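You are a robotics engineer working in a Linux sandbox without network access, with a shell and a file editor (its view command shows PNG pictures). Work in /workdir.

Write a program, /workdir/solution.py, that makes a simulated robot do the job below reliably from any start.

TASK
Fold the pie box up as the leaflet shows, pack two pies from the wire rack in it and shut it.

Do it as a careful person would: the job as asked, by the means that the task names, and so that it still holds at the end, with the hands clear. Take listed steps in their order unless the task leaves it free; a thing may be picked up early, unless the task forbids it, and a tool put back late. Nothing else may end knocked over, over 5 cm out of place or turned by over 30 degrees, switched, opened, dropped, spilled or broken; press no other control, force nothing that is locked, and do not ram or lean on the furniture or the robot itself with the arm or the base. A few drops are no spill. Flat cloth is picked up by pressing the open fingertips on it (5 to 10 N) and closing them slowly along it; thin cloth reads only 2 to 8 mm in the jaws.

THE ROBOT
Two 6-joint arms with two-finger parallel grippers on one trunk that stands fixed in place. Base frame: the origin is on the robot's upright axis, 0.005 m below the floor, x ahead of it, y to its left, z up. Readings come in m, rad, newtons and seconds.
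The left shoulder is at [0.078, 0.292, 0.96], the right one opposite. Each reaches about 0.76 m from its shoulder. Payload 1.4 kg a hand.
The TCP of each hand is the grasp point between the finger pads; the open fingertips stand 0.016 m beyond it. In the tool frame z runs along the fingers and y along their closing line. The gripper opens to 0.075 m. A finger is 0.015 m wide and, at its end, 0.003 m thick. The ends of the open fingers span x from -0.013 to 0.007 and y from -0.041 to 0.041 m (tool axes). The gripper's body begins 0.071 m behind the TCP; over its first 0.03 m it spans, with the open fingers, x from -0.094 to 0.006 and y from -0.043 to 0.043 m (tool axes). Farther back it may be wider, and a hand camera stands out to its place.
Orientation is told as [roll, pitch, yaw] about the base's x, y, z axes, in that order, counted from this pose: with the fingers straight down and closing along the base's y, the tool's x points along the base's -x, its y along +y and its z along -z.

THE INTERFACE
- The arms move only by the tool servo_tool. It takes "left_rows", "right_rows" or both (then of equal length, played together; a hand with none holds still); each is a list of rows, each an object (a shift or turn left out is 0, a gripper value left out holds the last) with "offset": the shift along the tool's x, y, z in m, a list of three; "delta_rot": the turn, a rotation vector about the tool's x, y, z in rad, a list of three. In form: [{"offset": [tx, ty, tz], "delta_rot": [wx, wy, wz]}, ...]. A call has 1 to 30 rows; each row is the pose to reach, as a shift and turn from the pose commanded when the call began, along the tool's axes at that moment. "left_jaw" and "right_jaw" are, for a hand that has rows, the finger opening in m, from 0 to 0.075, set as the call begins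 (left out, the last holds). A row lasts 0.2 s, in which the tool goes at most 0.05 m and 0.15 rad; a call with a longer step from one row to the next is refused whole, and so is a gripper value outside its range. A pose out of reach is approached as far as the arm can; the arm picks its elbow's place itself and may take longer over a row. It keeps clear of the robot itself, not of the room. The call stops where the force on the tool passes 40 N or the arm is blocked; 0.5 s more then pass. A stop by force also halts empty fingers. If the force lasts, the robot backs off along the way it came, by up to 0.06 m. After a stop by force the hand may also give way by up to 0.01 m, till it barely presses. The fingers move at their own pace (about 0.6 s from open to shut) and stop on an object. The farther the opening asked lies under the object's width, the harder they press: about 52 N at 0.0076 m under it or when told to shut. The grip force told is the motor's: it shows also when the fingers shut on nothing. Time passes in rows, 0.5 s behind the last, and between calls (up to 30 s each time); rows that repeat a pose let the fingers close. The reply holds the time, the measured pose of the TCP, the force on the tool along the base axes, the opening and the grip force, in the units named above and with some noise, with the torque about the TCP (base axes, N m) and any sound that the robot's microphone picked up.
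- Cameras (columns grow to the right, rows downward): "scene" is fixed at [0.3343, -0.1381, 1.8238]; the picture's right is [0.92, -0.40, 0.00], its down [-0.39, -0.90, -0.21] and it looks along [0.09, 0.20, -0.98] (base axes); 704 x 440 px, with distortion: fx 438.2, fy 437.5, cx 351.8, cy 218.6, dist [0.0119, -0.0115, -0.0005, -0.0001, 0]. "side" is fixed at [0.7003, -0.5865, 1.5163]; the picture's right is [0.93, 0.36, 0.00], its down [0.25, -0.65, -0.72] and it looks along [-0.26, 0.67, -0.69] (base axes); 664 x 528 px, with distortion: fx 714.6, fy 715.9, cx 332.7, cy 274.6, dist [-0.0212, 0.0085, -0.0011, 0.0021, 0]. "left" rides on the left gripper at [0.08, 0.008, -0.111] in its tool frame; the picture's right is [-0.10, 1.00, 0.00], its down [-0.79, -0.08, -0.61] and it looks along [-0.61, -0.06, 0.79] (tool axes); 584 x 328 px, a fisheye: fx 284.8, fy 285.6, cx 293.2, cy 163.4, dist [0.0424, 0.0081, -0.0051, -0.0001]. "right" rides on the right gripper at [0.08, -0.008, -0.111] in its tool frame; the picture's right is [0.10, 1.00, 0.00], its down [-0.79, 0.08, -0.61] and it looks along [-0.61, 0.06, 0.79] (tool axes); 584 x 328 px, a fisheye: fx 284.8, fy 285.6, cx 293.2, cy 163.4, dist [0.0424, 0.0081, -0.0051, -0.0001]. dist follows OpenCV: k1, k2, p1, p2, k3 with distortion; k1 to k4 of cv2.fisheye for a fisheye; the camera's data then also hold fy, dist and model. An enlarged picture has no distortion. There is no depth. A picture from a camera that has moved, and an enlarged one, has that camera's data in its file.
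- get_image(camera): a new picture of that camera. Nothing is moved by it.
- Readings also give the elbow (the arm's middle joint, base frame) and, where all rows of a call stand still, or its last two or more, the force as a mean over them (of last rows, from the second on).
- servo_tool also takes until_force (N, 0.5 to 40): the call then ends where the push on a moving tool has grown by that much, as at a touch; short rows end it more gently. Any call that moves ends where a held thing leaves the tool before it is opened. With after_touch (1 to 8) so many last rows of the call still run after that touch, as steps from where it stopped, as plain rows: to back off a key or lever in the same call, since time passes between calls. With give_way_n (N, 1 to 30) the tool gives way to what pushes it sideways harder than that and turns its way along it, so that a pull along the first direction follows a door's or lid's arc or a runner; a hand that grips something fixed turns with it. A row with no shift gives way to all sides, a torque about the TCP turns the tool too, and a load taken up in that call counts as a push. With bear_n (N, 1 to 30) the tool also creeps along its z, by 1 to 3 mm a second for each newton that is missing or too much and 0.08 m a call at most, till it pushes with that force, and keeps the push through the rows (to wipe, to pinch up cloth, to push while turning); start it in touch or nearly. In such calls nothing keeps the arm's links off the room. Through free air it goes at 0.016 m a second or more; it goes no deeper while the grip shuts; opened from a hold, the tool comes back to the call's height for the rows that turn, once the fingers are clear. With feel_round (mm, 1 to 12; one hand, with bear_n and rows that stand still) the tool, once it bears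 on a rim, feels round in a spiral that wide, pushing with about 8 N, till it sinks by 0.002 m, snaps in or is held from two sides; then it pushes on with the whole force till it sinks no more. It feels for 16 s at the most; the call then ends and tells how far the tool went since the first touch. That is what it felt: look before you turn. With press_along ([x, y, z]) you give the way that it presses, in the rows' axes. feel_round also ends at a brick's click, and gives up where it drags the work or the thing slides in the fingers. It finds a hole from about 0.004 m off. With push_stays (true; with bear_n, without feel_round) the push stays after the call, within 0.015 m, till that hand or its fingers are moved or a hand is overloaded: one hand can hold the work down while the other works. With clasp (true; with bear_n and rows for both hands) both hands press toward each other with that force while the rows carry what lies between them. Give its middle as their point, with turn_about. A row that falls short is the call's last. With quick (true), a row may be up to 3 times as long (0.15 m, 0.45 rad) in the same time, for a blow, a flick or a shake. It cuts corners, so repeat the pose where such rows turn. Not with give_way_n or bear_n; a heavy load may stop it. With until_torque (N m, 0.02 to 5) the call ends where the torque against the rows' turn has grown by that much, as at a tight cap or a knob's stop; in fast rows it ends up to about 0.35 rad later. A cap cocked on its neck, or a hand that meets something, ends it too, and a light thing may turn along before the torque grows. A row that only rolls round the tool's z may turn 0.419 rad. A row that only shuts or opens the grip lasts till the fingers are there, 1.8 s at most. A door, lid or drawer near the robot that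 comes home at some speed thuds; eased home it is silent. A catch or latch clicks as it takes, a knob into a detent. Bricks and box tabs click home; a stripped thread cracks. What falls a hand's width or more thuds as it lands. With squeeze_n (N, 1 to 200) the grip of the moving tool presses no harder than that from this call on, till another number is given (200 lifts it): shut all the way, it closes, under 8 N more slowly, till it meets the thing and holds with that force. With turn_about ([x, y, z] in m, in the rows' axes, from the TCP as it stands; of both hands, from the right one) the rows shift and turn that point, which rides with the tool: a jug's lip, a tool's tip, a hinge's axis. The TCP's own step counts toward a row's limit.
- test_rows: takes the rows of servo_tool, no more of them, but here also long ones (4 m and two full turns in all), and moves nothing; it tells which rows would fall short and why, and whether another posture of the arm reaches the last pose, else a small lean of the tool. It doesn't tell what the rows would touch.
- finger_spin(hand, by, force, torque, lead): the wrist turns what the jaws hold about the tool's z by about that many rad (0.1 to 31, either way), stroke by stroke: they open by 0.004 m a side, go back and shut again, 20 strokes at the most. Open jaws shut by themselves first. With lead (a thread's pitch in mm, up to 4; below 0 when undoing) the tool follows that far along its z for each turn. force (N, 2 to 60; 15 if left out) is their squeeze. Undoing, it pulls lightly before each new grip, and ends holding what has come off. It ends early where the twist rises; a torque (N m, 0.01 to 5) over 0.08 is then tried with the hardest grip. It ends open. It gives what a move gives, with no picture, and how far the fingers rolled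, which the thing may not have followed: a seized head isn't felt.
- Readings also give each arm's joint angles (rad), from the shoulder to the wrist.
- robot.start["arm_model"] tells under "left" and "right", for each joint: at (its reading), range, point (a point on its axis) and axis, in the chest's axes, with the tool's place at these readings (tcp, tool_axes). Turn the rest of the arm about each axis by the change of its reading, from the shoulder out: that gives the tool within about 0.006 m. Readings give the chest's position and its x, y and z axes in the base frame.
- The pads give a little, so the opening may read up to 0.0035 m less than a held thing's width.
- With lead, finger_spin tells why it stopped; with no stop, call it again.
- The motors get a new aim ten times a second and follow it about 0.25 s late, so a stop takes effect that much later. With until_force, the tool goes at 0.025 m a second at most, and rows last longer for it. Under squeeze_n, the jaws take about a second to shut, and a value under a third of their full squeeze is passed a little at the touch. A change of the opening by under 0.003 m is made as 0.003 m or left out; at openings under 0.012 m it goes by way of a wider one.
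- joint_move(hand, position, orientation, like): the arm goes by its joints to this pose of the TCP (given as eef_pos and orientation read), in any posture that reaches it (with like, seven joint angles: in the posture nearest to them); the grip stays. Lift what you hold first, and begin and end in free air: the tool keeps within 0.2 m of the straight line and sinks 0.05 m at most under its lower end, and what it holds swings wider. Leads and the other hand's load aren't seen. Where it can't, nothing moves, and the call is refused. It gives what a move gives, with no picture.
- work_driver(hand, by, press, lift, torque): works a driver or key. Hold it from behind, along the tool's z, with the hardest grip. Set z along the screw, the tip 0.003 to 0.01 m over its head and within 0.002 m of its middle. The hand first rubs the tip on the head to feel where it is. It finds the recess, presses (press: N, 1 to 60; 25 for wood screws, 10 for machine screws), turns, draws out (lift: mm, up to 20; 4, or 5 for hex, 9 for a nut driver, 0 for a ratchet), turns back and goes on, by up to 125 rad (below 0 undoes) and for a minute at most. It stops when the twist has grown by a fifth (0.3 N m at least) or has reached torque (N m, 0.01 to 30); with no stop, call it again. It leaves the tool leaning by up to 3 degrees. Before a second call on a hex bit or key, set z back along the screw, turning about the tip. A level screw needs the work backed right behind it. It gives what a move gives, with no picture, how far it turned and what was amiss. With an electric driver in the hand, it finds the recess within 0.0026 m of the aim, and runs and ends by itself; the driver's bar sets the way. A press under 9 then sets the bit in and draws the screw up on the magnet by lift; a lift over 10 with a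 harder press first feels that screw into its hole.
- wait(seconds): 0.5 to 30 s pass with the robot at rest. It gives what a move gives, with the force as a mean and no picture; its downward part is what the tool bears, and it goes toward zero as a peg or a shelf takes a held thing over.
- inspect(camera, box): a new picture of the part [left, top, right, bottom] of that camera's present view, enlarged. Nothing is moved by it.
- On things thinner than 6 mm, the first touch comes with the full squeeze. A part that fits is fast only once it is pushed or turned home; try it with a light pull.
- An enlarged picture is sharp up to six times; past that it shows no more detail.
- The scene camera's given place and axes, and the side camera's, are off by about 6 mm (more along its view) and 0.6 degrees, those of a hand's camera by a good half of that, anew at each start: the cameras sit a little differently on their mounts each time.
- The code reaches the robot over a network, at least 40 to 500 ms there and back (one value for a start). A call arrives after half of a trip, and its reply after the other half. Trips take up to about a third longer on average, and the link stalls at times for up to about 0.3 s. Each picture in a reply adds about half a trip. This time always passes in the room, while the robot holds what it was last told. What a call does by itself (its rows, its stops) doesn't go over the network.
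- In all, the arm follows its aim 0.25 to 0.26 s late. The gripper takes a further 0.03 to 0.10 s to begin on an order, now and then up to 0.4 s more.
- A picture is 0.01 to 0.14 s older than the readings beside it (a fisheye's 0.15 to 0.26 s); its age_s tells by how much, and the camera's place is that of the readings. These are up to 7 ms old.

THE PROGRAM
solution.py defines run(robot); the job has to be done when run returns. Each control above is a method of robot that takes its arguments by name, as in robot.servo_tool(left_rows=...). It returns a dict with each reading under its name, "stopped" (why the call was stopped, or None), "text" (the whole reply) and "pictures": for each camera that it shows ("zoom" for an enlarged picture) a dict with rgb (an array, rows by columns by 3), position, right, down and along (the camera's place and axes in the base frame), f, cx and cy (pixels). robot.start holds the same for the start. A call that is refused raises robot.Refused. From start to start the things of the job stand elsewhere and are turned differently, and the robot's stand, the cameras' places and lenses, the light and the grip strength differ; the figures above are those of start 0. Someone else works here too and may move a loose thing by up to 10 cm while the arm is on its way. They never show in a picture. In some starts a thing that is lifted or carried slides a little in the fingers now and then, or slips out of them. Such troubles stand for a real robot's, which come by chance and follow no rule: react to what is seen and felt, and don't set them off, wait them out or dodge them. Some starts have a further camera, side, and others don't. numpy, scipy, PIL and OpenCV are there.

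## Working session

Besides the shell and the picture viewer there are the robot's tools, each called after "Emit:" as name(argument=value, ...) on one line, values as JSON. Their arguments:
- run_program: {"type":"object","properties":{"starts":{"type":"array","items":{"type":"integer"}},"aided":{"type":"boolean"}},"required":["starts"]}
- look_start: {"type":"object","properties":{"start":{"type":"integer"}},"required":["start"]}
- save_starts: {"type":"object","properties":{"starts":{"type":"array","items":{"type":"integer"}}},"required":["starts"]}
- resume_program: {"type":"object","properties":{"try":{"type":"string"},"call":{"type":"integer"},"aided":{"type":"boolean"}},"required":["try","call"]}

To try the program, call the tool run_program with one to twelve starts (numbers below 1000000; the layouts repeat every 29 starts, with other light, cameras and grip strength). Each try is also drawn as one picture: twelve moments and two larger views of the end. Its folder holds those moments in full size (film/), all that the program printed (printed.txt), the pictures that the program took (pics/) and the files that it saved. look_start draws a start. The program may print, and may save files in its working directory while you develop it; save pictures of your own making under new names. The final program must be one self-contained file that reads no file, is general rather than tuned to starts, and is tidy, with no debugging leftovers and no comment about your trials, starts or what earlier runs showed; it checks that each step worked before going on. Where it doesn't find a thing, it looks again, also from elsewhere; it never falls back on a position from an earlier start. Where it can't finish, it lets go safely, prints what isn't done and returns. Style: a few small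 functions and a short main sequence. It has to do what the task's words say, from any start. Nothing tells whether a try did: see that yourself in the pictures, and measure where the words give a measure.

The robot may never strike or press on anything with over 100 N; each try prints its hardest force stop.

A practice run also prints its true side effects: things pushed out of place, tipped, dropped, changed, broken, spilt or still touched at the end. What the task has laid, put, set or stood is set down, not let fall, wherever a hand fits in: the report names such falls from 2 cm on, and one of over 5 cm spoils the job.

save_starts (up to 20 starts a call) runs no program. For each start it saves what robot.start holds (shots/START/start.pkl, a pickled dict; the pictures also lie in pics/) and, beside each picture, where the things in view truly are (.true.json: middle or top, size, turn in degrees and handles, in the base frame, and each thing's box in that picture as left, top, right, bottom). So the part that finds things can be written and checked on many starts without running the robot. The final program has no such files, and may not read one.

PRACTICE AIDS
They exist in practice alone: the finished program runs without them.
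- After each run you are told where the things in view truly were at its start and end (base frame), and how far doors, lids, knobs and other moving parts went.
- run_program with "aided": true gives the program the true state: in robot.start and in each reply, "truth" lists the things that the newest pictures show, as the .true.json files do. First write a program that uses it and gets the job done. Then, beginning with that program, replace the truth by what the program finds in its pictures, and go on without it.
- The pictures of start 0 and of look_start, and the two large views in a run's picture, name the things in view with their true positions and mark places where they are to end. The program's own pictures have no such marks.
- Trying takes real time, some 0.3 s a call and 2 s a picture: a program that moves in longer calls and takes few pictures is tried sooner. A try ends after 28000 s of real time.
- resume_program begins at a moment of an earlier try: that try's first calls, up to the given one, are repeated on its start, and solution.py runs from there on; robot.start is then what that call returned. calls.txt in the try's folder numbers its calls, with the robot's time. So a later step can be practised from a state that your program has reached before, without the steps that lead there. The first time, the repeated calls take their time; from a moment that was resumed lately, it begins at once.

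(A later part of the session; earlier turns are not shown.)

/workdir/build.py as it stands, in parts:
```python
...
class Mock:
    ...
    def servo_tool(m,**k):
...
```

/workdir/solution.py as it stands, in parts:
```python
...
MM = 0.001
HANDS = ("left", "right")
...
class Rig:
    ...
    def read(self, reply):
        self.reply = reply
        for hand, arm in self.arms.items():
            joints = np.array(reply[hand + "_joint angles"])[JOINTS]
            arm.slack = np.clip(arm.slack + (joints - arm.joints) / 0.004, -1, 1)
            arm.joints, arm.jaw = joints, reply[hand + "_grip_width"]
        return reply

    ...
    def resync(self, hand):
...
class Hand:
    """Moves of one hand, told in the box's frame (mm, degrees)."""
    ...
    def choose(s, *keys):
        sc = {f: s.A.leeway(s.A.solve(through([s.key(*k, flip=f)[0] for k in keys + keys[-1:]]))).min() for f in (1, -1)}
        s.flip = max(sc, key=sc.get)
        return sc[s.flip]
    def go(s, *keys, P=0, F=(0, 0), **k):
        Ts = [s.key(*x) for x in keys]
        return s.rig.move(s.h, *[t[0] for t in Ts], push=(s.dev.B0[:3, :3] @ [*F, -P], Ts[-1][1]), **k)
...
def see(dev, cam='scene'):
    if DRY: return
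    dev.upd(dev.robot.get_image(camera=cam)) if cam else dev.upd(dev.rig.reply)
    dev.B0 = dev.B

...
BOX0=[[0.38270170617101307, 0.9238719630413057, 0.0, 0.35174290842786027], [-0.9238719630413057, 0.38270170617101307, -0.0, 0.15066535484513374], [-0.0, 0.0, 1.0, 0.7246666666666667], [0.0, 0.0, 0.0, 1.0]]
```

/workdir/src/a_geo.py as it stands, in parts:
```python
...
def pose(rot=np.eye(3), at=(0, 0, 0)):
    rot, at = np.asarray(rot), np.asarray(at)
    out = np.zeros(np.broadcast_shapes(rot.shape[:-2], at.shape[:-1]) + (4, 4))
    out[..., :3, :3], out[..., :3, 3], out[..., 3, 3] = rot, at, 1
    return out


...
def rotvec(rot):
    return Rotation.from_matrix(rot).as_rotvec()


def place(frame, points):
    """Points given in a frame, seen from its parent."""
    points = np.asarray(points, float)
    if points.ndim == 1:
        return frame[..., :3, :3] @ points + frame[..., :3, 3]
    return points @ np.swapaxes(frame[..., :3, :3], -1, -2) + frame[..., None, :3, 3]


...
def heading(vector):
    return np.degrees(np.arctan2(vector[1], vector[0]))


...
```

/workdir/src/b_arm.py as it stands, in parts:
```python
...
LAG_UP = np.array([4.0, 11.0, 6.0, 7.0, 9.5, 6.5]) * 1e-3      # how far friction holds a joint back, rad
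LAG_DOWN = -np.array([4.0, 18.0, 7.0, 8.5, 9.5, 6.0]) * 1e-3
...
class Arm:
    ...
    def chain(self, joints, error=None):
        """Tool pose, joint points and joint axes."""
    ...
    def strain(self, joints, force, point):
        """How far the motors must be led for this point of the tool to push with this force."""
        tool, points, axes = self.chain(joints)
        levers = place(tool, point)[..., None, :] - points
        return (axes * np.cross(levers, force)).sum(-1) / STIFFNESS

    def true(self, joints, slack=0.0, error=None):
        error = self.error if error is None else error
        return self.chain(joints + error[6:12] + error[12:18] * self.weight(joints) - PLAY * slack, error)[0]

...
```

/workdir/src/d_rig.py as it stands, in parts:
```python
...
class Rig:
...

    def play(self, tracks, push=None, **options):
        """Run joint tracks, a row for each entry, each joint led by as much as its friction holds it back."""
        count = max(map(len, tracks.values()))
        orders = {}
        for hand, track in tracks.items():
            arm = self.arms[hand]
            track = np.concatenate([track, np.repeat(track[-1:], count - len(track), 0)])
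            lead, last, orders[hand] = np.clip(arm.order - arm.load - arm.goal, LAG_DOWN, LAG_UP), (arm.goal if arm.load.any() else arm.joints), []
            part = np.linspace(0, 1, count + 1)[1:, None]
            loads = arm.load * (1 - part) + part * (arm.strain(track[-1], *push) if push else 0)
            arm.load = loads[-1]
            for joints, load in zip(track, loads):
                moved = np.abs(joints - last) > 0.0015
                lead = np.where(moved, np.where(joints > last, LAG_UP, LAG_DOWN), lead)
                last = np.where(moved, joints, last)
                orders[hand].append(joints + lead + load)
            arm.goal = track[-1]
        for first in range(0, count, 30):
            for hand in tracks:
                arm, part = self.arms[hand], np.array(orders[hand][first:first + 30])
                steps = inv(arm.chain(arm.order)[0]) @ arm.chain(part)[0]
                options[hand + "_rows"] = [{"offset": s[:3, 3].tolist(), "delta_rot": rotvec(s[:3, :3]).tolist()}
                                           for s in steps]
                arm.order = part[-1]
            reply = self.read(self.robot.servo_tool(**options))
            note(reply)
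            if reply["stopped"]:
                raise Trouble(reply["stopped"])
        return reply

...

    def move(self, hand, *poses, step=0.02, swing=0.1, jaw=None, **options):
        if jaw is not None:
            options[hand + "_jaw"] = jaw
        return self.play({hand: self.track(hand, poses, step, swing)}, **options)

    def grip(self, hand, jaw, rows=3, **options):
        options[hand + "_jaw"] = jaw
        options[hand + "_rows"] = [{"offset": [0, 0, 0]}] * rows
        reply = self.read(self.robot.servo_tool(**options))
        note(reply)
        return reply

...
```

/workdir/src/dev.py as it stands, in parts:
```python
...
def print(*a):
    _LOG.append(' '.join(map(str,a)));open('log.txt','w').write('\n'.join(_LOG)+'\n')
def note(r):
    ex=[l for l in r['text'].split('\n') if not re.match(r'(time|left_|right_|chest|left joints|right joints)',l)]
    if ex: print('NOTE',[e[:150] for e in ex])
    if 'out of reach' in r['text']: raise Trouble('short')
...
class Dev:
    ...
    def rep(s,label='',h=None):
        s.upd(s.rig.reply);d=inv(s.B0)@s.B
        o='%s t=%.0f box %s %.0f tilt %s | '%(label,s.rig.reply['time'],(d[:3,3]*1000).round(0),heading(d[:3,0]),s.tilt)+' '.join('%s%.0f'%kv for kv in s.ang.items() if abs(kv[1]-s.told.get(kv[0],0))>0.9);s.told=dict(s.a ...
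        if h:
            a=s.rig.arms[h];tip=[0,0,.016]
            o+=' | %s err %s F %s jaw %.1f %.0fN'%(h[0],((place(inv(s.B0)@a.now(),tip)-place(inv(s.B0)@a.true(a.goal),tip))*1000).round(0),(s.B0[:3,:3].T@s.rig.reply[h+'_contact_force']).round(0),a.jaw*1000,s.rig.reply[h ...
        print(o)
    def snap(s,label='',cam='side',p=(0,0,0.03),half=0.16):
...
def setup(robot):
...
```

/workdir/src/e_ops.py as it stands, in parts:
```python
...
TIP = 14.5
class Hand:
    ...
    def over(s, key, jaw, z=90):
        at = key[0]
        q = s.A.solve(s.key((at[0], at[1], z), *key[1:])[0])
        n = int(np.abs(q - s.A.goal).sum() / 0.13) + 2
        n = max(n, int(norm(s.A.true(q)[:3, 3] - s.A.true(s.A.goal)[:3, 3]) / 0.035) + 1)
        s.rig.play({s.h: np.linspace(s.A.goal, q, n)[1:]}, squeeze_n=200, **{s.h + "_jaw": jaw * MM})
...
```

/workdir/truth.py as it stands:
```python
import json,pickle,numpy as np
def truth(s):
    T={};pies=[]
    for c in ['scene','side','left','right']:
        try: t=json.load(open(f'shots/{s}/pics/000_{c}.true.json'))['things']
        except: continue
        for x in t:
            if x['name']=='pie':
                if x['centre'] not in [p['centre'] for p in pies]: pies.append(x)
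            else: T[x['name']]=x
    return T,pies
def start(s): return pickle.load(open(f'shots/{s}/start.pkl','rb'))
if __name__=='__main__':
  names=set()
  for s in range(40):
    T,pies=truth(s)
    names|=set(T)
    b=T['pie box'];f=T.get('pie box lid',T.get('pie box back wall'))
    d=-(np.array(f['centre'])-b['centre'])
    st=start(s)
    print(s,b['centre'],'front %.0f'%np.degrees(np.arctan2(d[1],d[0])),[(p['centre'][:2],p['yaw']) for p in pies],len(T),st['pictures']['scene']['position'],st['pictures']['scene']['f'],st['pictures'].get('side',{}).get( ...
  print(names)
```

```bash
cd /workdir && cat src/dev.py src/e_ops.py src/t.py build.py last.sh
```

```text
import pickle,time,re
np.set_printoptions(precision=3,suppress=True,linewidth=200)
_LOG=[]
def print(*a):
    _LOG.append(' '.join(map(str,a)));open('log.txt','w').write('\n'.join(_LOG)+'\n')
def note(r):
    ex=[l for l in r['text'].split('\n') if not re.match(r'(time|left_|right_|chest|left joints|right joints)',l)]
    if ex: print('NOTE',[e[:150] for e in ex])
    if 'out of reach' in r['text']: raise Trouble('short')
SH={'left side':'LS','right side':'RS','left front ear':'LF','right front ear':'RF','left back ear':'LB','right back ear':'RB','front wall':'FW','wall top':'WT','inner wall':'IW','back wall':'BW','lid':'LID','lid flap':'FL','left lid wing':'LW','right lid wing':'RW'}
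class Dev:
    def __init__(s,robot,rig):
        s.robot=robot;s.rig=rig;s.B=None;s.ang={};s.n=0;s.told={};s.ims=[];s.B0=None
    def upd(s,r):
        T={t['name']:t for t in r.get('truth',[])}
        s.ang.update({v:T['pie box '+k]['now'] for k,v in SH.items() if 'pie box '+k in T})
        if 'pie box' in T:
            b=T['pie box'];y=(b['yaw']-90+155)%180-155;s.tilt=b['tilt']
            s.B=pose(rz(y),[*b['centre'][:2],(b['centre'][2]+sum(b['foot_top_z']))/3])
    def rep(s,label='',h=None):
        s.upd(s.rig.reply);d=inv(s.B0)@s.B
        o='%s t=%.0f box %s %.0f tilt %s | '%(label,s.rig.reply['time'],(d[:3,3]*1000).round(0),heading(d[:3,0]),s.tilt)+' '.join('%s%.0f'%kv for kv in s.ang.items() if abs(kv[1]-s.told.get(kv[0],0))>0.9);s.told=dict(s.ang)
        if h:
            a=s.rig.arms[h];tip=[0,0,.016]
            o+=' | %s err %s F %s jaw %.1f %.0fN'%(h[0],((place(inv(s.B0)@a.now(),tip)-place(inv(s.B0)@a.true(a.goal),tip))*1000).round(0),(s.B0[:3,:3].T@s.rig.reply[h+'_contact_force']).round(0),a.jaw*1000,s.rig.reply[h+'_grasp_force'])
        print(o)
    def snap(s,label='',cam='side',p=(0,0,0.03),half=0.16):
        if cam in HANDS: r=s.robot.get_image(camera=cam);im=r['pictures'][cam]['rgb']
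        else:
            c=START['pictures'][cam];d=place(inv(camera_pose(c))@s.B,p);u,v=pixels(c,d);h=half*c['f']/d[2];H,W=c['shape'][:2]
            r=s.robot.inspect(camera=cam,box=[int(max(0,u-h)),int(max(0,v-h*H/W)),int(min(W,u+h)),int(min(H,v+h*H/W))]);im=r['pictures']['zoom']['rgb']
        s.upd(r)
        im=cv2.resize(im[...,::-1],None,fx=480/im.shape[1],fy=480/im.shape[1],interpolation=cv2.INTER_AREA);im=cv2.copyMakeBorder(im,0,400,0,0,0)[:380].copy()
        cv2.putText(im,label+' '+' '.join('%s%.0f'%kv for kv in s.ang.items() if abs(kv[1])>0.6),(3,13),0,0.4,(0,255,255),1);s.ims.append(im)
        L=s.ims+[0*im]*(-len(s.ims)%4);cv2.imwrite('snaps.jpg',np.vstack([np.hstack(L[i:i+4]) for i in range(0,len(L),4)]))
def setup(robot):
    class R0: start=START
    rig=Rig(R0);rig.robot=robot
    for h in HANDS: rig.arms[h].error=np.array(CAL[h])
    global DRY;DRY='truth' not in robot.start
    if robot.start['time']>0:
        rig.read(robot.start)
        for a in rig.arms.values(): a.goal=a.joints.copy();a.order=a.joints.copy()
        for h in HANDS: rig.resync(h)
    dev=Dev(robot,rig);dev.B0=np.array(BOX0);dev.B=dev.B0;dev.upd(robot.start)
    return rig,dev
def run(robot):
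    import traceback
    try: main(robot)
    except Exception as e: print('EXC',repr(e),[(f.name,f.lineno) for f in traceback.extract_tb(e.__traceback__)])
# ---------------------------------------------------------------- folding
TIP = 14.5

class Hand:
    """Moves of one hand, told in the box's frame (mm, degrees)."""
    def __init__(s, rig, dev, h):
        s.rig, s.dev, s.h, s.A = rig, dev, h, rig.arms[h]
        s.flip = 1
    def key(s, at, out, roll, w, pitch=0, flip=None):
        flip = flip or s.flip
        T = s.dev.B0 @ pose(rz(out - 90) @ rx(roll) @ ry(pitch) @ DOWN @ rz(90 - 90 * flip), np.array(at) * MM)
        pt = np.array([np.clip(-pitch * flip, -5.5, 6.5), -flip * w / 2, TIP]) * MM
        return T @ pose(at=-pt), pt
    def choose(s, *keys):
        sc = {f: s.A.leeway(s.A.solve(through([s.key(*k, flip=f)[0] for k in keys + keys[-1:]]))).min() for f in (1, -1)}
        s.flip = max(sc, key=sc.get)
        return sc[s.flip]
    def go(s, *keys, P=0, F=(0, 0), **k):
        Ts = [s.key(*x) for x in keys]
        return s.rig.move(s.h, *[t[0] for t in Ts], push=(s.dev.B0[:3, :3] @ [*F, -P], Ts[-1][1]), **k)
    def over(s, key, jaw, z=90):
        at = key[0]
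        q = s.A.solve(s.key((at[0], at[1], z), *key[1:])[0])
        n = int(np.abs(q - s.A.goal).sum() / 0.13) + 2
        n = max(n, int(norm(s.A.true(q)[:3, 3] - s.A.true(s.A.goal)[:3, 3]) / 0.035) + 1)
        s.rig.play({s.h: np.linspace(s.A.goal, q, n)[1:]}, squeeze_n=200, **{s.h + "_jaw": jaw * MM})
    def grip(s, w, **k):
        s.rig.grip(s.h, w * MM, rows=1, **k)
        return s.A.jaw / MM
    def rep(s, label):
        s.dev.rep(label, s.h)

def see(dev, cam='scene'):
    if DRY: return
    dev.upd(dev.robot.get_image(camera=cam)) if cam else dev.upd(dev.rig.reply)
    dev.B0 = dev.B

def crease(H, nm, hinge, out, L, target, bites_only=False):
    dev = H.dev
    d = np.array([np.cos(np.radians(out)), np.sin(np.radians(out))])
    def k(u, z, roll, w): return (*(hinge + u * d), z), out, roll, w
    back = 49
    print('crease', nm, H.choose(k(-3, 0, -3, 60), k(-3, 70, 0, 60), k(-3, 0, 45 if bites_only else target + back - 90, 3)))
    H.over(k(-15, 0, 0, 72), 72)
    for attempt in range(8):
        see(dev, H.h if attempt == 0 else None)
        th = [0, 20, 40, 999][attempt] if DRY else dev.ang[nm]
        H.rep('rest')
        if th > target - 3:
            break
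        if th < 7:
            u = L - 71.5
            H.go(k(u, 12, -2.6, 72), jaw=0.075)
            H.go(k(u, 0, -2.6, 72), step=0.004)
            H.go(*[k(u, 0, -2.6, 72)] * 3, P=20)
            H.grip(0, squeeze_n=8)
            H.go(*[k(u + 1 + i, 0, 2.8 * i, 70.5 - i) for i in range(9)], swing=0.14, jaw=0.0, squeeze_n=15, P=20); H.rep('bite1')
            H.go(*[k(u + 3, 8, 20, 66)] * 3, k(u, 12, 0, 72), jaw=0.075, squeeze_n=200, swing=0.13)
            continue
        w = max(L * np.cos(np.radians(th)), 0) + 4
        lean = min(L * np.cos(np.radians(th)), 0)
        H.go(k(-8 + lean, 12, 0, w + 16 - lean), jaw=(w + 16 - lean) * MM, swing=0.13)
        H.go(*[k(-3, 0, 0, w + 8)] * 3, P=8, jaw=(w + 8) * MM)
        w = H.grip(0, squeeze_n=12); H.rep('shut')
        if DRY and th < 30: w = 45
        if w > 15:
            H.go(k(-2, 0, 45, w), P=6, swing=0.08); H.rep('bite')
            H.go(k(-6, 5, 30, w + 10), k(-10, 12, 0, 70), jaw=0.07, squeeze_n=200, swing=0.13)
        else:
            H.go(k(-1.5, 3, 0, 3), jaw=0.006, squeeze_n=200)
            H.grip(0)
            a = target + back - 90
            H.go(k(-4, 2, a, 3), P=5, swing=0.08); H.rep('fold')
            H.go(k(-1.5, 3, max(a - 45, 0), 3), swing=0.1)
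            H.go(k(-15, 12, 0, 30), jaw=0.03)
            if not DRY:
                see(dev, None); back += target - dev.ang[nm]
    w = H.A.jaw / MM
    H.rig.move(H.h, pose(at=[0, 0, 0.08]) @ H.A.true(H.A.goal))
def main(robot):
    rig,dev=setup(robot);L=Hand(rig,dev,'left');R=Hand(rig,dev,'right')
    if not DRY:
        A=R.A;A.goal=A.goal+[-.1,.1,-.2,.1,.1,.1];rig.resync('right');print('jm',((A.joints-A.goal)*1000).round())
        q=A.goal.copy()
        for s in(1,-1):
            rig.play({'right':np.array([q+s*.02,q+s*.04,q+s*.04,q+s*.02,q])});print('jm',((A.joints-q)*1000).round())
    crease(L,'RS',(0,81.5),90,50.8,87)
    crease(L,'LS',(0,-81.5),-90,50.8,87)
    dev.snap('sides')
    crease(L,'RW',(-198,77),90,42.8,90)
    crease(L,'LW',(-198,-77),-90,42.8,90)
    crease(L,'FL',(-248,0),180,43,100)
    dev.snap('lid',p=(-.1,0,.03),half=.25)
import sys,pickle,numpy as np
from truth import start
from cal1 import truebox
s=int(sys.argv[1]);st=start(s);C=pickle.load(open('CAL.pkl','rb'))
S={k:v for k,v in st.items() if k not in('pictures','text')}
S['pictures']={c:{**{k:(v.tolist() if isinstance(v,np.ndarray) else v) for k,v in p.items() if k!='rgb'},'shape':p['rgb'].shape} for c,p in st['pictures'].items()}
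src=''.join(open(f'src/{f}.py').read() for f in ['a_geo','b_arm','c_cam','d_rig','dev']+sys.argv[2:])
src+=f"\nSTART={S!r}\nCAL={ {h:C[s,h] for h in('left','right')}!r}\nBOX0={truebox(s).tolist()!r}\n"
open('solution.py','w').write(src)
# dry run
import os
G={};exec(src,G);G['Dev'].snap=lambda *a,**k:None;G['Dev'].rep=lambda *a,**k:None;G['print']=lambda *a:print(*a) if a and a[0] in('EXC','crease','reach') else None
class Mock:
    def __init__(m):
        m.start=st;m.A={h:G['Arm'](h,st) for h in('left','right')};m.r={k:v for k,v in st.items() if k!='pictures'};m.r['text']='time';m.n=0
    def servo_tool(m,**k):
        m.n+=1
        for h,a in m.A.items():
            if h+'_rows' in k:
                o=np.array([[0,0,0]]+[r['offset'] for r in k[h+'_rows']]);assert np.linalg.norm(np.diff(o,axis=0),axis=1).max()<0.05
                r=k[h+'_rows'][-1];a.order=a.inverse(a.chain(a.order)[0]@G['pose'](G['turn'](r.get('delta_rot',[0,0,0])),r['offset']))
                m.r[h+'_joint angles']=np.insert(a.order,2,0)
            if h+'_jaw' in k: m.r[h+'_grip_width']=k[h+'_jaw']
        return dict(m.r)
if not os.environ.get('NODRY'): m=Mock();G['run'](m);print('dry calls',m.n)
d=$(ls -dt runs/*/ | head -1); echo $d; cut -c1-230 $d/log.txt | sed 's/\. /  /g; s/\.\]/]/g; s/  */ /g; s/\[ /[/g; s/-0 /0 /g; s/ tilt 0//'; rm -f v/s.jpg; [ -f $d/snaps.jpg ] && cp $d/snaps.jpg v/s.jpg; date
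```

Emit:
run_program(starts=[1], aided=true)

```text
start 1: the program ran to its end; ended at 86 s after 36 calls; force stops 1, the hardest at 40 N; side effects: none; picture: runs/028_start1/film.png
truly, at the start (base frame, m): pie box middle [0.352, 0.151, 0.725], turned 23.0 degrees; pie middle [0.383, -0.16, 0.751], turned -173.0 degrees; pie box inside top [0.351, 0.152, 0.726], turned 23.0 degrees; pie middle [0.471, -0.155, 0.751], turned -180.0 degrees; wire rack middle [0.427, -0.157, 0.73], turned 93.0 degrees; pie box inner wall middle [0.41, 0.01, 0.725], turned to -0.0 degrees (shut 90.0, open 0.0); pie box wall top middle [0.399, 0.036, 0.725], turned to -0.0 degrees (shut 90.0, open 0.0); pie box left front ear middle [0.289, 0.022, 0.725], turned to -0.0 degrees (shut 90.0, open 0.0); pie box back wall middle [0.315, 0.238, 0.725], turned to -0.0 degrees (shut 90.0, open 0.0); pie box left back ear middle [0.217, 0.197, 0.725], turned to 0.0 degrees (shut 90.0, open 0.0); pie box left side middle [0.253, 0.109, 0.725], turned to 0.0 degrees (shut 90.0, open 0.0); pie box front wall middle [0.388, 0.063, 0.725], turned to -0.0 degrees (shut 90.0, open 0.0); pie box lid middle [0.281, 0.321, 0.725], turned to 0.0 degrees (shut 90.0, open 0.0); pie box left lid wing middle [0.191, 0.287, 0.725], turned to 0.0 degrees (shut 90.0, open 0.0); pie box right back ear middle [0.415, 0.279, 0.725], turned to 0.0 degrees (shut 90.0, open 0.0); pie box right side middle [0.451, 0.192, 0.725], turned to -0.0 degrees (shut 90.0, open 0.0)
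truly, at the end (base frame, m): pie box middle [0.32, 0.143, 0.725], turned 16.0 degrees; pie middle [0.383, -0.16, 0.751], turned -173.0 degrees; pie box inside top [0.319, 0.145, 0.727], turned 16.0 degrees; pie middle [0.471, -0.155, 0.751], turned -180.0 degrees; pie box right side middle [0.407, 0.167, 0.749], turned to 70.0 degrees (shut 90.0, open 0.0); pie box right back ear middle [0.381, 0.258, 0.749], turned to 0.0 degrees (shut 90.0, open 0.0); pie box right front ear middle [0.432, 0.076, 0.749], turned to -0.0 degrees (shut 90.0, open 0.0); pie box back wall middle [0.294, 0.234, 0.725], turned to 0.0 degrees (shut 90.0, open 0.0); pie box front wall middle [0.345, 0.052, 0.725], turned to 0.3 degrees (shut 90.0, open 0.0); pie box wall top middle [0.353, 0.024, 0.725], turned to -0.0 degrees (shut 90.0, open 0.0); pie box inner wall middle [0.361, -0.004, 0.725], turned to -0.0 degrees (shut 90.0, open 0.0); pie box right lid wing middle [0.362, 0.349, 0.725], turned to 0.0 degrees (shut 90.0, open 0.0); pie box left side middle [0.217, 0.114, 0.726], turned to 1.2 degrees (shut 90.0, open 0.0); pie box lid middle [0.27, 0.32, 0.725], turned to -0.1 degrees (shut 90.0, open 0.0); wire rack middle [0.427, -0.157, 0.73], turned 93.0 degrees; pie box left back ear middle [0.191, 0.205, 0.726], turned to 0.9 degrees (shut 90.0, open 0.0)
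truly, parts that move: pie box inner wall turns from 90 (shut) to 0 (open) degrees: -0 at the start, -0 to -0 on the way, -0 at the end; pie box wall top turns from 90 (shut) to 0 (open) degrees: -0 at the start, -0 to -0 on the way, -0 at the end; pie box left front ear turns from 90 (shut) to 0 (open) degrees: -0 at the start, -0 to 0.4 on the way, 0.4 at the end; pie box back wall turns from 90 (shut) to 0 (open) degrees: -0 at the start, -0 to 0.8 on the way, 0 at the end; pie box left back ear turns from 90 (shut) to 0 (open) degrees: 0 at the start, 0 to 0.9 on the way, 0.9 at the end; pie box left side turns from 90 (shut) to 0 (open) degrees: 0 at the start, 0 to 1.3 on the way, 1.2 at the end; pie box front wall turns from 90 (shut) to 0 (open) degrees: -0 at the start, -0 to 0.4 on the way, 0.3 at the end; pie box lid turns from 90 (shut) to 0 (open) degrees: 0 at the start, -0.1 to 0 on the way, -0.1 at the end
```

```bash
cd /workdir && sh last.sh
```

```text
runs/028_start1/
jm [2 -20 19 -21 -8 -8]
jm [-1 4 -5 7 1 1]
jm [-5 -10 2 -4 1 -3]
crease RS 0.524111964327358
rest t=10 box [0 0 0] 0 | | l err [0 -1 2] F [-4 -6 0] jaw 72.0 0N
bite1 t=25 box [1 2 0] 0 | RS9 | l err [-1 -11 -5] F [3 -1 16] jaw 46.5 0N
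rest t=27 box [0 0 0] 0 | | l err [0 -1 0] F [-3 -7 0] jaw 74.4 0N
shut t=36 box [0 0 0] 0 | RS10 | l err [0 -2 0] F [-1 -1 10] jaw 45.9 10N
bite t=39 box [0 0 0] 0 | RS56 | l err [0 1 2] F [1 1 9] jaw 45.9 9N
rest t=42 box [0 0 0] 0 | RS24 | l err [2 1 0] F [-3 -5 1] jaw 69.9 0N
shut t=51 box [0 1 0] 0 | | l err [-1 -1 0] F [-2 -3 10] jaw 44.4 10N
bite t=54 box [0 1 0] 0 | RS74 | l err [-3 1 3] F [-1 -1 13] jaw 39.0 8N
rest t=56 box [0 0 0] 0 | RS36 | l err [2 1 2] F [-5 -7 2] jaw 70.2 0N
shut t=62 box [0 2 0] 0 | RS47 | l err [-1 -3 -0] F [3 2 10] jaw 34.5 4N
bite t=65 box [-3 4 0] -1 | LS1 RS126 | l err [-2 -9 -9] F [2 0 8] jaw 4.5 13N
rest t=68 box [0 0 0] 0 | RS66 | l err [0 -1 1] F [-5 -8 3] jaw 70.2 0N
shut t=74 box [1 5 0] 0 | RS88 | l err [-3 -7 0] F [-2 -3 10] jaw 2.4 23N
fold t=80 box [2 -6 0] -3 | RS128 | l err [1 -5 -1] F [3 1 18] jaw 3.3 50N
rest t=84 box [0 0 0] 0 | RS73 | l err [-1 -2 -2] F [0 0 -3] jaw 30.0 0N
NOTE ['stops so far: 1, the hardest at 40 N', 'stopped in row 3 (left hand): the force on the tool passed its limit at 40 N (the readings are from after the stop); the commanded pose is now the mea']
EXC Trouble('stopped in row 3 (left hand): the force on the tool passed its limit at 40 N (the readings are from after the stop); the commanded pose is now the measured one') [('run', 350), ('main', 438), ('crease', 414), ('go', 3
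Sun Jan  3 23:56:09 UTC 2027
```

View /workdir/runs/028_start1/film.png

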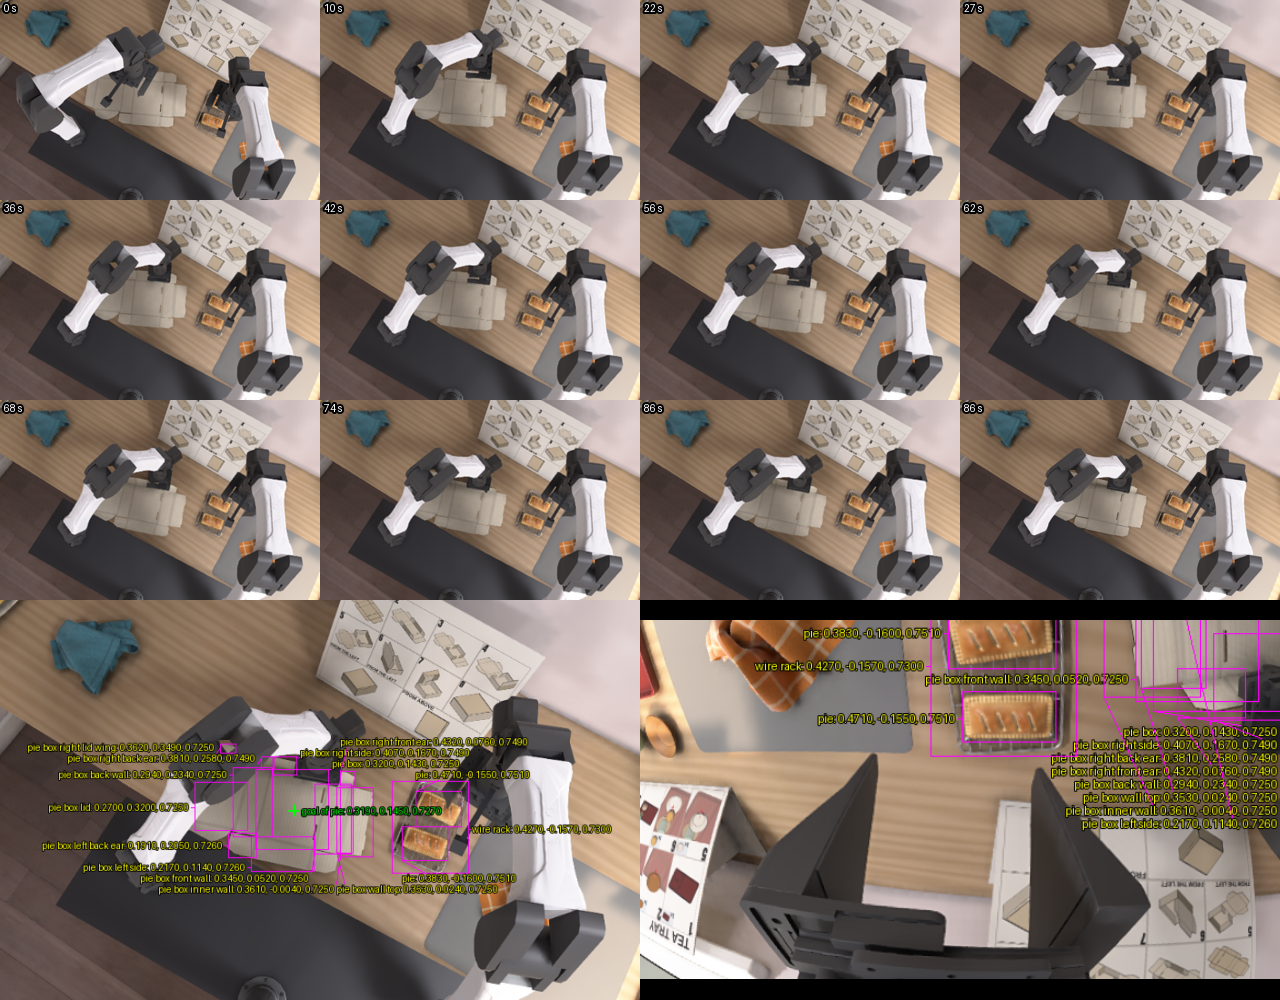

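```bash
cd /workdir && python3 - <<'E'
import re
s=open('src/dev.py').read()
s=s.replace("def note(r):\n","_ST={};RIG=None\ndef note(r):\n    if RIG is not None and not DRY:\n        _ST[round(r['time'],2)]={h:[getattr(a,k).tolist() for k in('order','goal','load','slack')] for h,a in RIG.arms.items()};pickle.dump(_ST,open('states.pkl','wb'))\n")
s=s.replace("    global DRY;DRY='truth' not in robot.start\n","    global DRY,RIG;DRY='truth' not in robot.start;RIG=rig\n")
s=s.replace("        for h in HANDS: rig.resync(h)\n","""        ts=[t for t in STATES if t<robot.start['time']+0.3]
        if ts:
            print('resume',robot.start['time'],max(ts))
            for h,a in rig.arms.items(): a.order,a.goal,a.load,a.slack=map(np.array,STATES[max(ts)][h])
        else:
            for h in HANDS: rig.resync(h)
""")
s=s.replace("d=inv(s.B0)@s.B\n","d=inv(np.array(BOX0))@s.B\n")
open('src/dev.py','w').write(s)
s=open('build.py').read()
s=s.replace("open('solution.py'","""import os,glob
ST={}
for r in os.environ.get('FROM','').split():
    ST.update(pickle.load(open(glob.glob(f'runs/{r}_start{s}/states.pkl')[0],'rb')))
src+=f"STATES={ST!r}\\n"
open('solution.py'""")
s=s.replace("    def servo_tool(m","    def wait(m,**k): return dict(m.r)\n    def servo_tool(m")
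open('build.py','w').write(s)
E
cat > src/t.py <<'E'
def main(robot):
    rig,dev=setup(robot);H=Hand(rig,dev,'left');R=Hand(rig,dev,'right')
    hinge=np.array([0,81.5]);out=90;d=np.array([0,1.]);L=50.8
    def k(u, z, roll, w): return (*(hinge + u * d), z), out, roll, w
    print('crease',H.choose(k(-3, 0, -3, 60), k(-3, 70, 0, 60), k(-3, 0, 45, 3)))
    see(dev,'left');H.rep('start')
    def hold(t):
        note(rig.read(robot.wait(seconds=t)))
    # hold at 90 for 60 s
    H.go(k(-12,12,0,50),jaw=.05)
    H.go(*[k(-3,0,0,34)]*3,P=8,jaw=.034)
    H.go(*[k(-2,0,0,34-30*i/11) for i in range(12)],P=8,jaw=0.0,squeeze_n=15);H.rep('shut')
    hold(30);hold(30);H.rep('held')
    H.go(k(-10,2,0,30),k(-20,10,0,60),jaw=.06,squeeze_n=200);H.rep('rest')
    for end,t in((32,0),(32,30),(18,0),(18,30),(12,0)):
        see(dev,None)
        H.go(k(-50,8,0,75),jaw=.075)
        H.go(*[k(-54,0,0,75)]*3,P=15)
        H.go(k(-54,0,33,75),P=15,swing=.07);H.rep('rolled')
        for w in np.linspace(75,end,9)[1:]:
            H.go(k(-54,0,33,w),P=15,jaw=w*MM)
            if end==32 and t==0 or w==end: H.rep('w%d'%w)
        if t: hold(t);H.rep('held')
        if end==18 and not t: dev.snap('squash')
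        H.go(k(-54,5,30,50),k(-50,8,15,75),k(-45,8,0,75),jaw=.075,swing=.13);H.rep('rest')
E
cat runs/028_start1/calls.txt | sed -n 20,30p | cut -c1-100; python3 build.py 1 e_ops t
```

```text
20 53.8 s servo_tool
21 56.5 s servo_tool
22 58.2 s servo_tool
23 59.7 s servo_tool
24 61.9 s servo_tool
25 65.3 s servo_tool
26 67.8 s servo_tool
27 69.2 s servo_tool
28 70.8 s servo_tool
29 73.8 s servo_tool
30 75.5 s servo_tool
crease 0.524111964327358
dry calls 64
```

Emit:
resume_program(try="028_start1", call=26, aided=true)

```text
start 1: the program ran to its end; ended at 302 s after 72 calls; force stops 0; side effects: none; picture: runs/029_start1/film.png
truly, at the start (base frame, m): pie box middle [0.352, 0.151, 0.725], turned 23.0 degrees; pie middle [0.383, -0.16, 0.751], turned -173.0 degrees; pie box inside top [0.351, 0.152, 0.726], turned 23.0 degrees; pie middle [0.471, -0.155, 0.751], turned -180.0 degrees; wire rack middle [0.427, -0.157, 0.73], turned 93.0 degrees; pie box inner wall middle [0.41, 0.01, 0.725], turned to -0.0 degrees (shut 90.0, open 0.0); pie box wall top middle [0.399, 0.036, 0.725], turned to -0.0 degrees (shut 90.0, open 0.0); pie box left front ear middle [0.289, 0.022, 0.725], turned to -0.0 degrees (shut 90.0, open 0.0); pie box back wall middle [0.315, 0.238, 0.725], turned to -0.0 degrees (shut 90.0, open 0.0); pie box left back ear middle [0.217, 0.197, 0.725], turned to 0.0 degrees (shut 90.0, open 0.0); pie box left side middle [0.253, 0.109, 0.725], turned to 0.0 degrees (shut 90.0, open 0.0); pie box front wall middle [0.388, 0.063, 0.725], turned to -0.0 degrees (shut 90.0, open 0.0); pie box lid middle [0.281, 0.321, 0.725], turned to 0.0 degrees (shut 90.0, open 0.0); pie box left lid wing middle [0.191, 0.287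, 0.725], turned to 0.0 degrees (shut 90.0, open 0.0); pie box right back ear middle [0.415, 0.279, 0.725], turned to 0.0 degrees (shut 90.0, open 0.0); pie box right side middle [0.451, 0.192, 0.725], turned to -0.0 degrees (shut 90.0, open 0.0)
truly, at the end (base frame, m): pie box middle [0.252, 0.129, 0.725], turned 10.0 degrees; pie middle [0.383, -0.16, 0.751], turned -173.0 degrees; pie box inside top [0.252, 0.13, 0.727], turned 10.0 degrees; pie middle [0.471, -0.155, 0.751], turned -180.0 degrees; pie box right side middle [0.335, 0.143, 0.751], turned to 84.7 degrees (shut 90.0, open 0.0); pie box right back ear middle [0.318, 0.236, 0.75], turned to 0.7 degrees (shut 90.0, open 0.0); pie box right front ear middle [0.351, 0.05, 0.75], turned to 0.6 degrees (shut 90.0, open 0.0); pie box back wall middle [0.236, 0.222, 0.725], turned to -0.0 degrees (shut 90.0, open 0.0); pie box front wall middle [0.269, 0.035, 0.725], turned to 0.0 degrees (shut 90.0, open 0.0); pie box wall top middle [0.274, 0.007, 0.725], turned to 0.0 degrees (shut 90.0, open 0.0); pie box inner wall middle [0.279, -0.021, 0.725], turned to 0.0 degrees (shut 90.0, open 0.0); pie box right lid wing middle [0.315, 0.33, 0.725], turned to 0.0 degrees (shut 90.0, open 0.0); pie box left side middle [0.147, 0.11, 0.725], turned to 0.9 degrees (shut 90.0, open 0.0); pie box lid middle [0.221, 0.31, 0.725], turned to -0.0 degrees (shut 90.0, open 0.0); wire rack middle [0.427, -0.157, 0.73], turned 93.0 degrees; pie box left back ear middle [0.131, 0.203, 0.725], turned to 0.2 degrees (shut 90.0, open 0.0)
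truly, parts that move: pie box inner wall turns from 90 (shut) to 0 (open) degrees: -0 at the start, -0 to -0 on the way, 0 at the end; pie box wall top turns from 90 (shut) to 0 (open) degrees: -0 at the start, -0 to -0 on the way, 0 at the end; pie box left front ear turns from 90 (shut) to 0 (open) degrees: -0 at the start, -0 to 0.3 on the way, 0.2 at the end; pie box back wall turns from 90 (shut) to 0 (open) degrees: -0 at the start, -0 to -0 on the way, -0 at the end; pie box left back ear turns from 90 (shut) to 0 (open) degrees: 0 at the start, 0 to 0.2 on the way, 0.2 at the end; pie box left side turns from 90 (shut) to 0 (open) degrees: 0 at the start, 0 to 1.2 on the way, 0.9 at the end; pie box front wall turns from 90 (shut) to 0 (open) degrees: -0 at the start, -0 to 0.3 on the way, 0 at the end; pie box lid turns from 90 (shut) to 0 (open) degrees: 0 at the start, 0 to 0 on the way, -0 at the end
```

```bash
cd /workdir && sh last.sh
```

```text
runs/029_start1/
crease 0.524111964327358
start t=70 box [-7 -31 0] -7 | LS1 RS66 | l err [1 0 1] F [0 0 0] jaw 70.2 0N
shut t=77 box [-6 -27 0] -7 | RS90 | l err [-1 4 0] F [2 4 6] jaw 2.4 20N
held t=139 box [-6 -27 0] -7 | | l err [-1 4 0] F [3 4 6] jaw 2.4 20N
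rest t=140 box [-10 -37 0] -8 | RS66 | l err [0 0 1] F [0 -4 -2] jaw 60.0 0N
rolled t=146 box [-10 -37 0] -8 | RS86 | l err [0 -1 -1] F [2 3 12] jaw 74.4 0N
w69 t=148 box [-10 -37 0] -8 | RS92 | l err [0 0 -0] F [0 2 16] jaw 68.7 0N
w64 t=149 box [-10 -37 0] -8 | RS97 | l err [0 1 0] F [0 1 16] jaw 64.2 0N
w58 t=151 box [-10 -37 0] -8 | RS103 | l err [0 2 0] F [1 3 15] jaw 58.5 0N
w53 t=153 box [-10 -37 0] -8 | RS109 | l err [0 3 0] F [0 2 15] jaw 52.8 0N
w48 t=154 box [-10 -37 0] -8 | RS114 | l err [0 3 0] F [0 3 15] jaw 47.1 0N
w42 t=155 box [-10 -37 0] -8 | RS119 | l err [0 4 0] F [0 4 15] jaw 42.6 0N
w37 t=157 box [-10 -37 0] -8 | RS125 | l err [-1 5 -0] F [2 2 14] jaw 37.2 0N
w32 t=158 box [-10 -37 0] -8 | RS134 | l err [0 5 1] F [2 6 12] jaw 32.1 0N
rest t=161 box [-11 -46 0] -9 | RS73 | l err [1 0 2] F [-4 -5 1] jaw 75.0 0N
rolled t=166 box [-11 -46 0] -9 | RS86 | l err [0 -1 0] F [5 4 10] jaw 74.4 0N
w32 t=178 box [-11 -46 0] -9 | RS135 | l err [1 6 1] F [0 4 14] jaw 32.4 0N
held t=209 box [-11 -46 0] -9 | | l err [1 5 1] F [0 3 14] jaw 32.1 0N
rest t=212 box [-12 -57 0] -10 | RS80 | l err [1 1 0] F [-5 -4 1] jaw 75.0 0N
rolled t=217 box [-12 -57 0] -10 | RS86 | l err [-1 -1 -0] F [2 3 12] jaw 74.4 0N
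w18 t=228 box [-13 -62 0] -10 | RS140 RF-7 RB-7 | l err [0 11 4] F [-1 5 14] jaw 18.6 4N
rest t=231 box [-14 -75 0] -11 | RS82 RF0 RB0 | l err [0 0 0] F [-1 0 0] jaw 74.7 0N
rolled t=237 box [-14 -75 0] -11 | RS86 | l err [-1 -1 -1] F [0 2 12] jaw 74.1 0N
w18 t=249 box [-15 -76 0] -11 | RS141 RF-10 RB-10 | l err [0 12 5] F [0 3 14] jaw 18.9 4N
held t=280 box [-15 -77 0] -11 | RF-12 RB-12 | l err [0 12 5] F [1 4 14] jaw 18.9 4N
rest t=282 box [-16 -86 0] -12 | RS85 RF0 RB1 | l err [1 0 1] F [-4 -5 2] jaw 75.0 0N
rolled t=288 box [-16 -86 0] -12 | RS86 | l err [-1 0 -0] F [-1 -1 19] jaw 74.1 0N
w12 t=299 box [-17 -89 0] -12 | RS142 RF-11 RB-11 | l err [0 16 7] F [0 6 13] jaw 13.5 5N
rest t=301 box [-18 -100 0] -13 | RS85 RF1 RB1 | l err [0 1 0] F [-3 -4 1] jaw 75.0 0N
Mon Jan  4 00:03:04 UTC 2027
```

```bash
cd /workdir
python3 - <<'E'
s=open('src/d_rig.py').read()
a=s.index("    def play(");b=s.index("        for first in range")
s=s[:a]+'''    def play(self, tracks, loads={}, **options):
        """Run joint tracks, a row for each entry, each joint led by as much as friction and load hold it back."""
        count = max(map(len, tracks.values()))
        orders = {}
        for hand, track in tracks.items():
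            arm = self.arms[hand]
            part = np.linspace(0, 1, count + 1)[1:]
            track = np.stack([np.interp(part * len(track), range(len(track) + 1), one)
                              for one in np.vstack([arm.goal, track]).T], -1)
            lead = np.clip(arm.order - arm.load - arm.goal, LAG_DOWN, LAG_UP)
            last, orders[hand] = (arm.goal if arm.load.any() else arm.joints), []
            ramp = arm.load + part[:, None] * (loads.get(hand, 0) - arm.load)
            for joints, load in zip(track, ramp):
                moved = np.abs(joints - last) > 0.0015
                lead = np.where(moved, np.where(joints > last, LAG_UP, LAG_DOWN), lead)
                last = np.where(moved, joints, last)
                orders[hand].append(joints + lead + load)
            arm.goal, arm.load = track[-1], ramp[-1]
'''+s[b:]
s=s.replace("step=0.02, swing=0.1, jaw=None, **options):","step=0.02, swing=0.1, jaw=None, push=None, **options):")
s=s.replace("        return self.play({hand: self.track(hand, poses, step, swing)}, **options)","        track = self.track(hand, poses, step, swing)\n        return self.play({hand: track}, {hand: self.arms[hand].strain(track[-1], *push)} if push else {}, **options)")
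open('src/d_rig.py','w').write(s)
s=open('src/e_ops.py').read()
a=s.index("    def grip(s");b=s.index("def crease(")
s=s[:a]+'''    def felt(s):
        A = s.A
        J = np.array([A.strain(A.joints, f, [0, 0, TIP * MM]) for f in s.dev.B0[:3, :3].T]).T
        return np.linalg.lstsq(J, A.load + A.goal - A.joints, rcond=None)[0]
    def firm(s, key, **k):
        firm({s: key}, **k)
    def up(s, z=0.08, **k):
        s.rig.move(s.h, pose(at=[0, 0, z]) @ s.A.true(s.A.goal), **k)
'''+s[a:b]+'''def firm(keys, gain=1.0, **opt):
    tracks, loads = {}, {}
    for H, key in keys.items():
        T = H.key(*key)[0]
        tracks[H.h] = H.rig.track(H.h, [T], 0.008, 0.07)
        loads[H.h] = H.A.load + gain * (H.A.goal - H.A.joints) * (not DRY)
        if abs(key[3] * MM - H.A.jaw) > 0.002: opt[H.h + '_jaw'] = key[3] * MM
    H.rig.play(tracks, loads, **opt)

def hold(rig, t):
    note(rig.read(rig.robot.wait(seconds=t)))
def cosd(a): return np.cos(np.radians(a))
def sind(a): return np.sin(np.radians(a))

def crease(H, nm, hinge, out, L, target):
    dev = H.dev
    d = np.array([cosd(out), sind(out)])
    def k(u, z, roll, w): return (*(hinge + u * d), z), out, roll, w
    print('crease', nm, H.choose(k(-3, 0, -3, 60), k(-3, 70, 0, 60), k(-3, 0, 45, 50), k(-50, 0, 33, 30)))
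    H.over(k(-15, 0, 0, 72), 72)
    for attempt in range(7):
        see(dev, H.h if attempt == 0 else None)
        th = [0, 14, 35, 70, 999][attempt] if DRY else dev.ang[nm]
        H.rep('rest')
        if th > target - 3:
            break
        edge = L * cosd(th) + 1.6 * sind(th)
        u = edge - 71.5 if th < 7 else -3 if th < 28 else max(edge - 70, -L - 3)
        H.go(k(u, 12, -2.6, 72), jaw=0.075, swing=0.13)
        H.go(k(u, 0, -2.6, 72), step=0.004)
        H.go(*[k(u, 0, -2.6, 72)] * 3, P=20 if th < 7 else 10 if th < 28 else 16)
        if th < 7:
            H.grip(0, squeeze_n=8)
            H.go(*[k(u + 1 + i, 0, 2.8 * i, 70.5 - i) for i in range(9)], swing=0.14, jaw=0.0, squeeze_n=15, P=20); H.rep('bite1')
            hold(H.rig, 2)
            u, roll, w = u + 4, 22, 62
        elif th < 28:
            H.go(k(u, 0, 0, edge + 8), P=10, jaw=(edge + 8) * MM)
            w = H.grip(0, squeeze_n=12) if not DRY else 50
            H.go(k(-2, 0, 45, w), P=8, swing=0.08); H.rep('bite')
            hold(H.rig, 3)
            roll, w = 45, H.A.jaw / MM
        else:
            end = min(target / 0.6 + 3, 120 if th < 55 else 180)
            last = -u * sind(end) / sind(end - 33) if end > 123 else L * cosd(end - 33) - u * cosd(33)
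            ways = [(r, min(L * cosd(th + (max(80, th + 20) - th) * r / 33 - r) + 1 - u * cosd(r), 75)) for r in (0, 11, 22, 33)]
            ways += [(33, w) for w in np.linspace(ways[-1][1], last, int((ways[-1][1] - last) / 8) + 2)[1:]]
            for roll, w in ways:
                H.go(k(u, 0, roll, w), P=16, jaw=w * MM, swing=0.07)
            H.rep('squash %d w%d' % (end, w))
            hold(H.rig, 4)
        for w in np.linspace(w, 75, int((75 - w) / 14) + 2)[1:]:
            H.go(k(u, 0, roll, w), P=14, jaw=w * MM, squeeze_n=200)
        H.go(k(u, 0, 0, 75), P=10, swing=0.1)
        H.go(*[k(u, 10, 0, 75)] * 2, step=0.004)
    H.up()

def ear(H, sx, sy, out, pitch):
    def k(a, z=30): return (sx * (65.7 + 42 * cosd(a) + 9 * sind(a)), sy * (84 - 42 * sind(a) + 9 * cosd(a)), z), out, 0, 0, pitch
    H.over(k(-15), 0)
    H.go(k(-15))
    for a in (15, 40, 65, 90, 115, 135, 142, 142):
        H.firm(k(a))
        if a in (40, 90, 135): H.rep('ear %d %s' % (a, H.felt().round(1)))
    hold(H.rig, 3); H.rep('held')
    H.go(k(115), k(90), k(65), step=0.008)
    H.up(0.06); H.rep('rest')
'''
open('src/e_ops.py','w').write(s)
E
cat > src/t.py <<'E'
def main(robot):
    rig,dev=setup(robot);L=Hand(rig,dev,'left');R=Hand(rig,dev,'right')
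    crease(L,'RS',(0,81.5),90,50.8,83)
    crease(L,'LS',(0,-81.5),-90,50.8,83)
    dev.snap('sides')
    see(dev)
    # left aside, right anchors
    L.flip=1;R.flip=1
    a=((-30,0,0),0,35,0);print('reach',L.choose(a));L.over(((-110,0,0),0,20,0),0)
    b=((40,0,0),180,35,0);print('reach',R.choose(b));R.over(b,0);R.go(b,step=.01);R.go(*[b]*3,P=20);R.rep('anchor')
    for sy in(1,-1): ear(L,-1,sy,0,-12*L.flip)
    dev.snap('back ears')
    R.go(b,b);R.up();R.over(((130,0,0),180,20,0),0)
    see(dev)
    L.over(a,0);L.go(a,step=.01);L.go(*[a]*3,P=20);L.rep('anchor')
    for sy in(1,-1): ear(R,1,sy,180,-22*R.flip)
    dev.snap('front ears')
E
python3 build.py 1 e_ops t
```

```text
crease RS 0.524111964327358
crease LS 0.44122553225525585
reach 0.6127921022266443
reach 0.34256400504564
EXC AssertionError() [('run', 360), ('main', 486), ('go', 381), ('move', 286), ('play', 269), ('servo_tool', 26)]
dry calls 137
```

```bash
cd /workdir && python3 - <<'E'
s=open('src/d_rig.py').read()
a=s.index("    def play(");b=s.index("        for first in range")
s=s[:a]+'''    def play(self, tracks, loads={}, **options):
        """Run joint tracks together, in at least a row for each entry, while the loads change evenly."""
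        count = max(map(len, tracks.values()))
        while True:
            orders = {hand: self.arms[hand].orders(track, loads.get(hand, 0), count) for hand, track in tracks.items()}
            if all(self.arms[hand].fits_rows(orders[hand]) for hand in tracks):
                break
            count += 1 + count // 5
        for hand, track in tracks.items():
            self.arms[hand].goal, self.arms[hand].load = track[-1], loads.get(hand, np.zeros(6))
'''+s[b:]
open('src/d_rig.py','w').write(s)
s=open('src/b_arm.py').read().rstrip('\n')+'''

    def orders(self, track, load, count):
        """What to tell the motors in so many rows: each joint is led by as much as friction and load hold it back."""
        part = np.linspace(0, 1, count + 1)[1:]
        track = np.stack([np.interp(part * len(track), range(len(track) + 1), one)
                          for one in np.vstack([self.goal, track]).T], -1)
        lead = np.clip(self.order - self.load - self.goal, LAG_DOWN, LAG_UP)
        last, leads = self.goal if self.load.any() else self.joints, []
        for joints in track:
            moved = np.abs(joints - last) > 0.0015
            lead = np.where(moved, np.where(joints > last, LAG_UP, LAG_DOWN), lead)
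            last = np.where(moved, joints, last)
            leads.append(lead)
        return track + leads + self.load + part[:, None] * (load - self.load)

    def fits_rows(self, orders):
        tools = self.chain(np.vstack([self.order, orders]))[0]
        steps = inv(tools[:-1]) @ tools[1:]
        return norm(steps[:, :3, 3], axis=1).max() < 0.048 and norm(rotvec(steps[:, :3, :3]), axis=1).max() < 0.147


'''
open('src/b_arm.py','w').write(s)
E
python3 build.py 1 e_ops t
```

```text
crease RS 0.524111964327358
crease LS 0.44122553225525585
reach 0.6127921022266443
reach 0.34256400504564
EXC Trouble('out of reach [0.758 1.281 0.459 0.985 1.671 0.361]') [('run', 371), ('main', 500), ('ear', 478), ('go', 392), ('move', 296), ('track', 290)]
dry calls 143
```

```bash
cd /workdir && python3 - <<'E'
s=open('src/e_ops.py').read()
s=s.replace("def ear(H, sx, sy, out, pitch):\n","def ear(H, sx, sy, pitch):\n    H.flip = 1; out = H.radial((sx * 80, sy * 60, 0)) + 90\n")
s=s.replace("    def felt(s):","    def radial(s, at):\n        return heading(np.array(at) * MM - place(inv(s.dev.B0), s.A.foot))\n    def felt(s):")
open('src/e_ops.py','w').write(s)
s=open('src/t.py').read().replace("0,-12*L.flip","-12").replace("180,-22*R.flip","-25")
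open('src/t.py','w').write(s)
E
python3 build.py 1 e_ops t
```

```text
crease RS 0.524111964327358
crease LS 0.44122553225525585
reach 0.6127921022266443
reach 0.34256400504564
EXC Trouble('out of reach [ 0.204 -0.013  2.741  0.003  1.05  -2.425]') [('run', 371), ('main', 502), ('go', 392), ('move', 296), ('track', 290)]
dry calls 140
```

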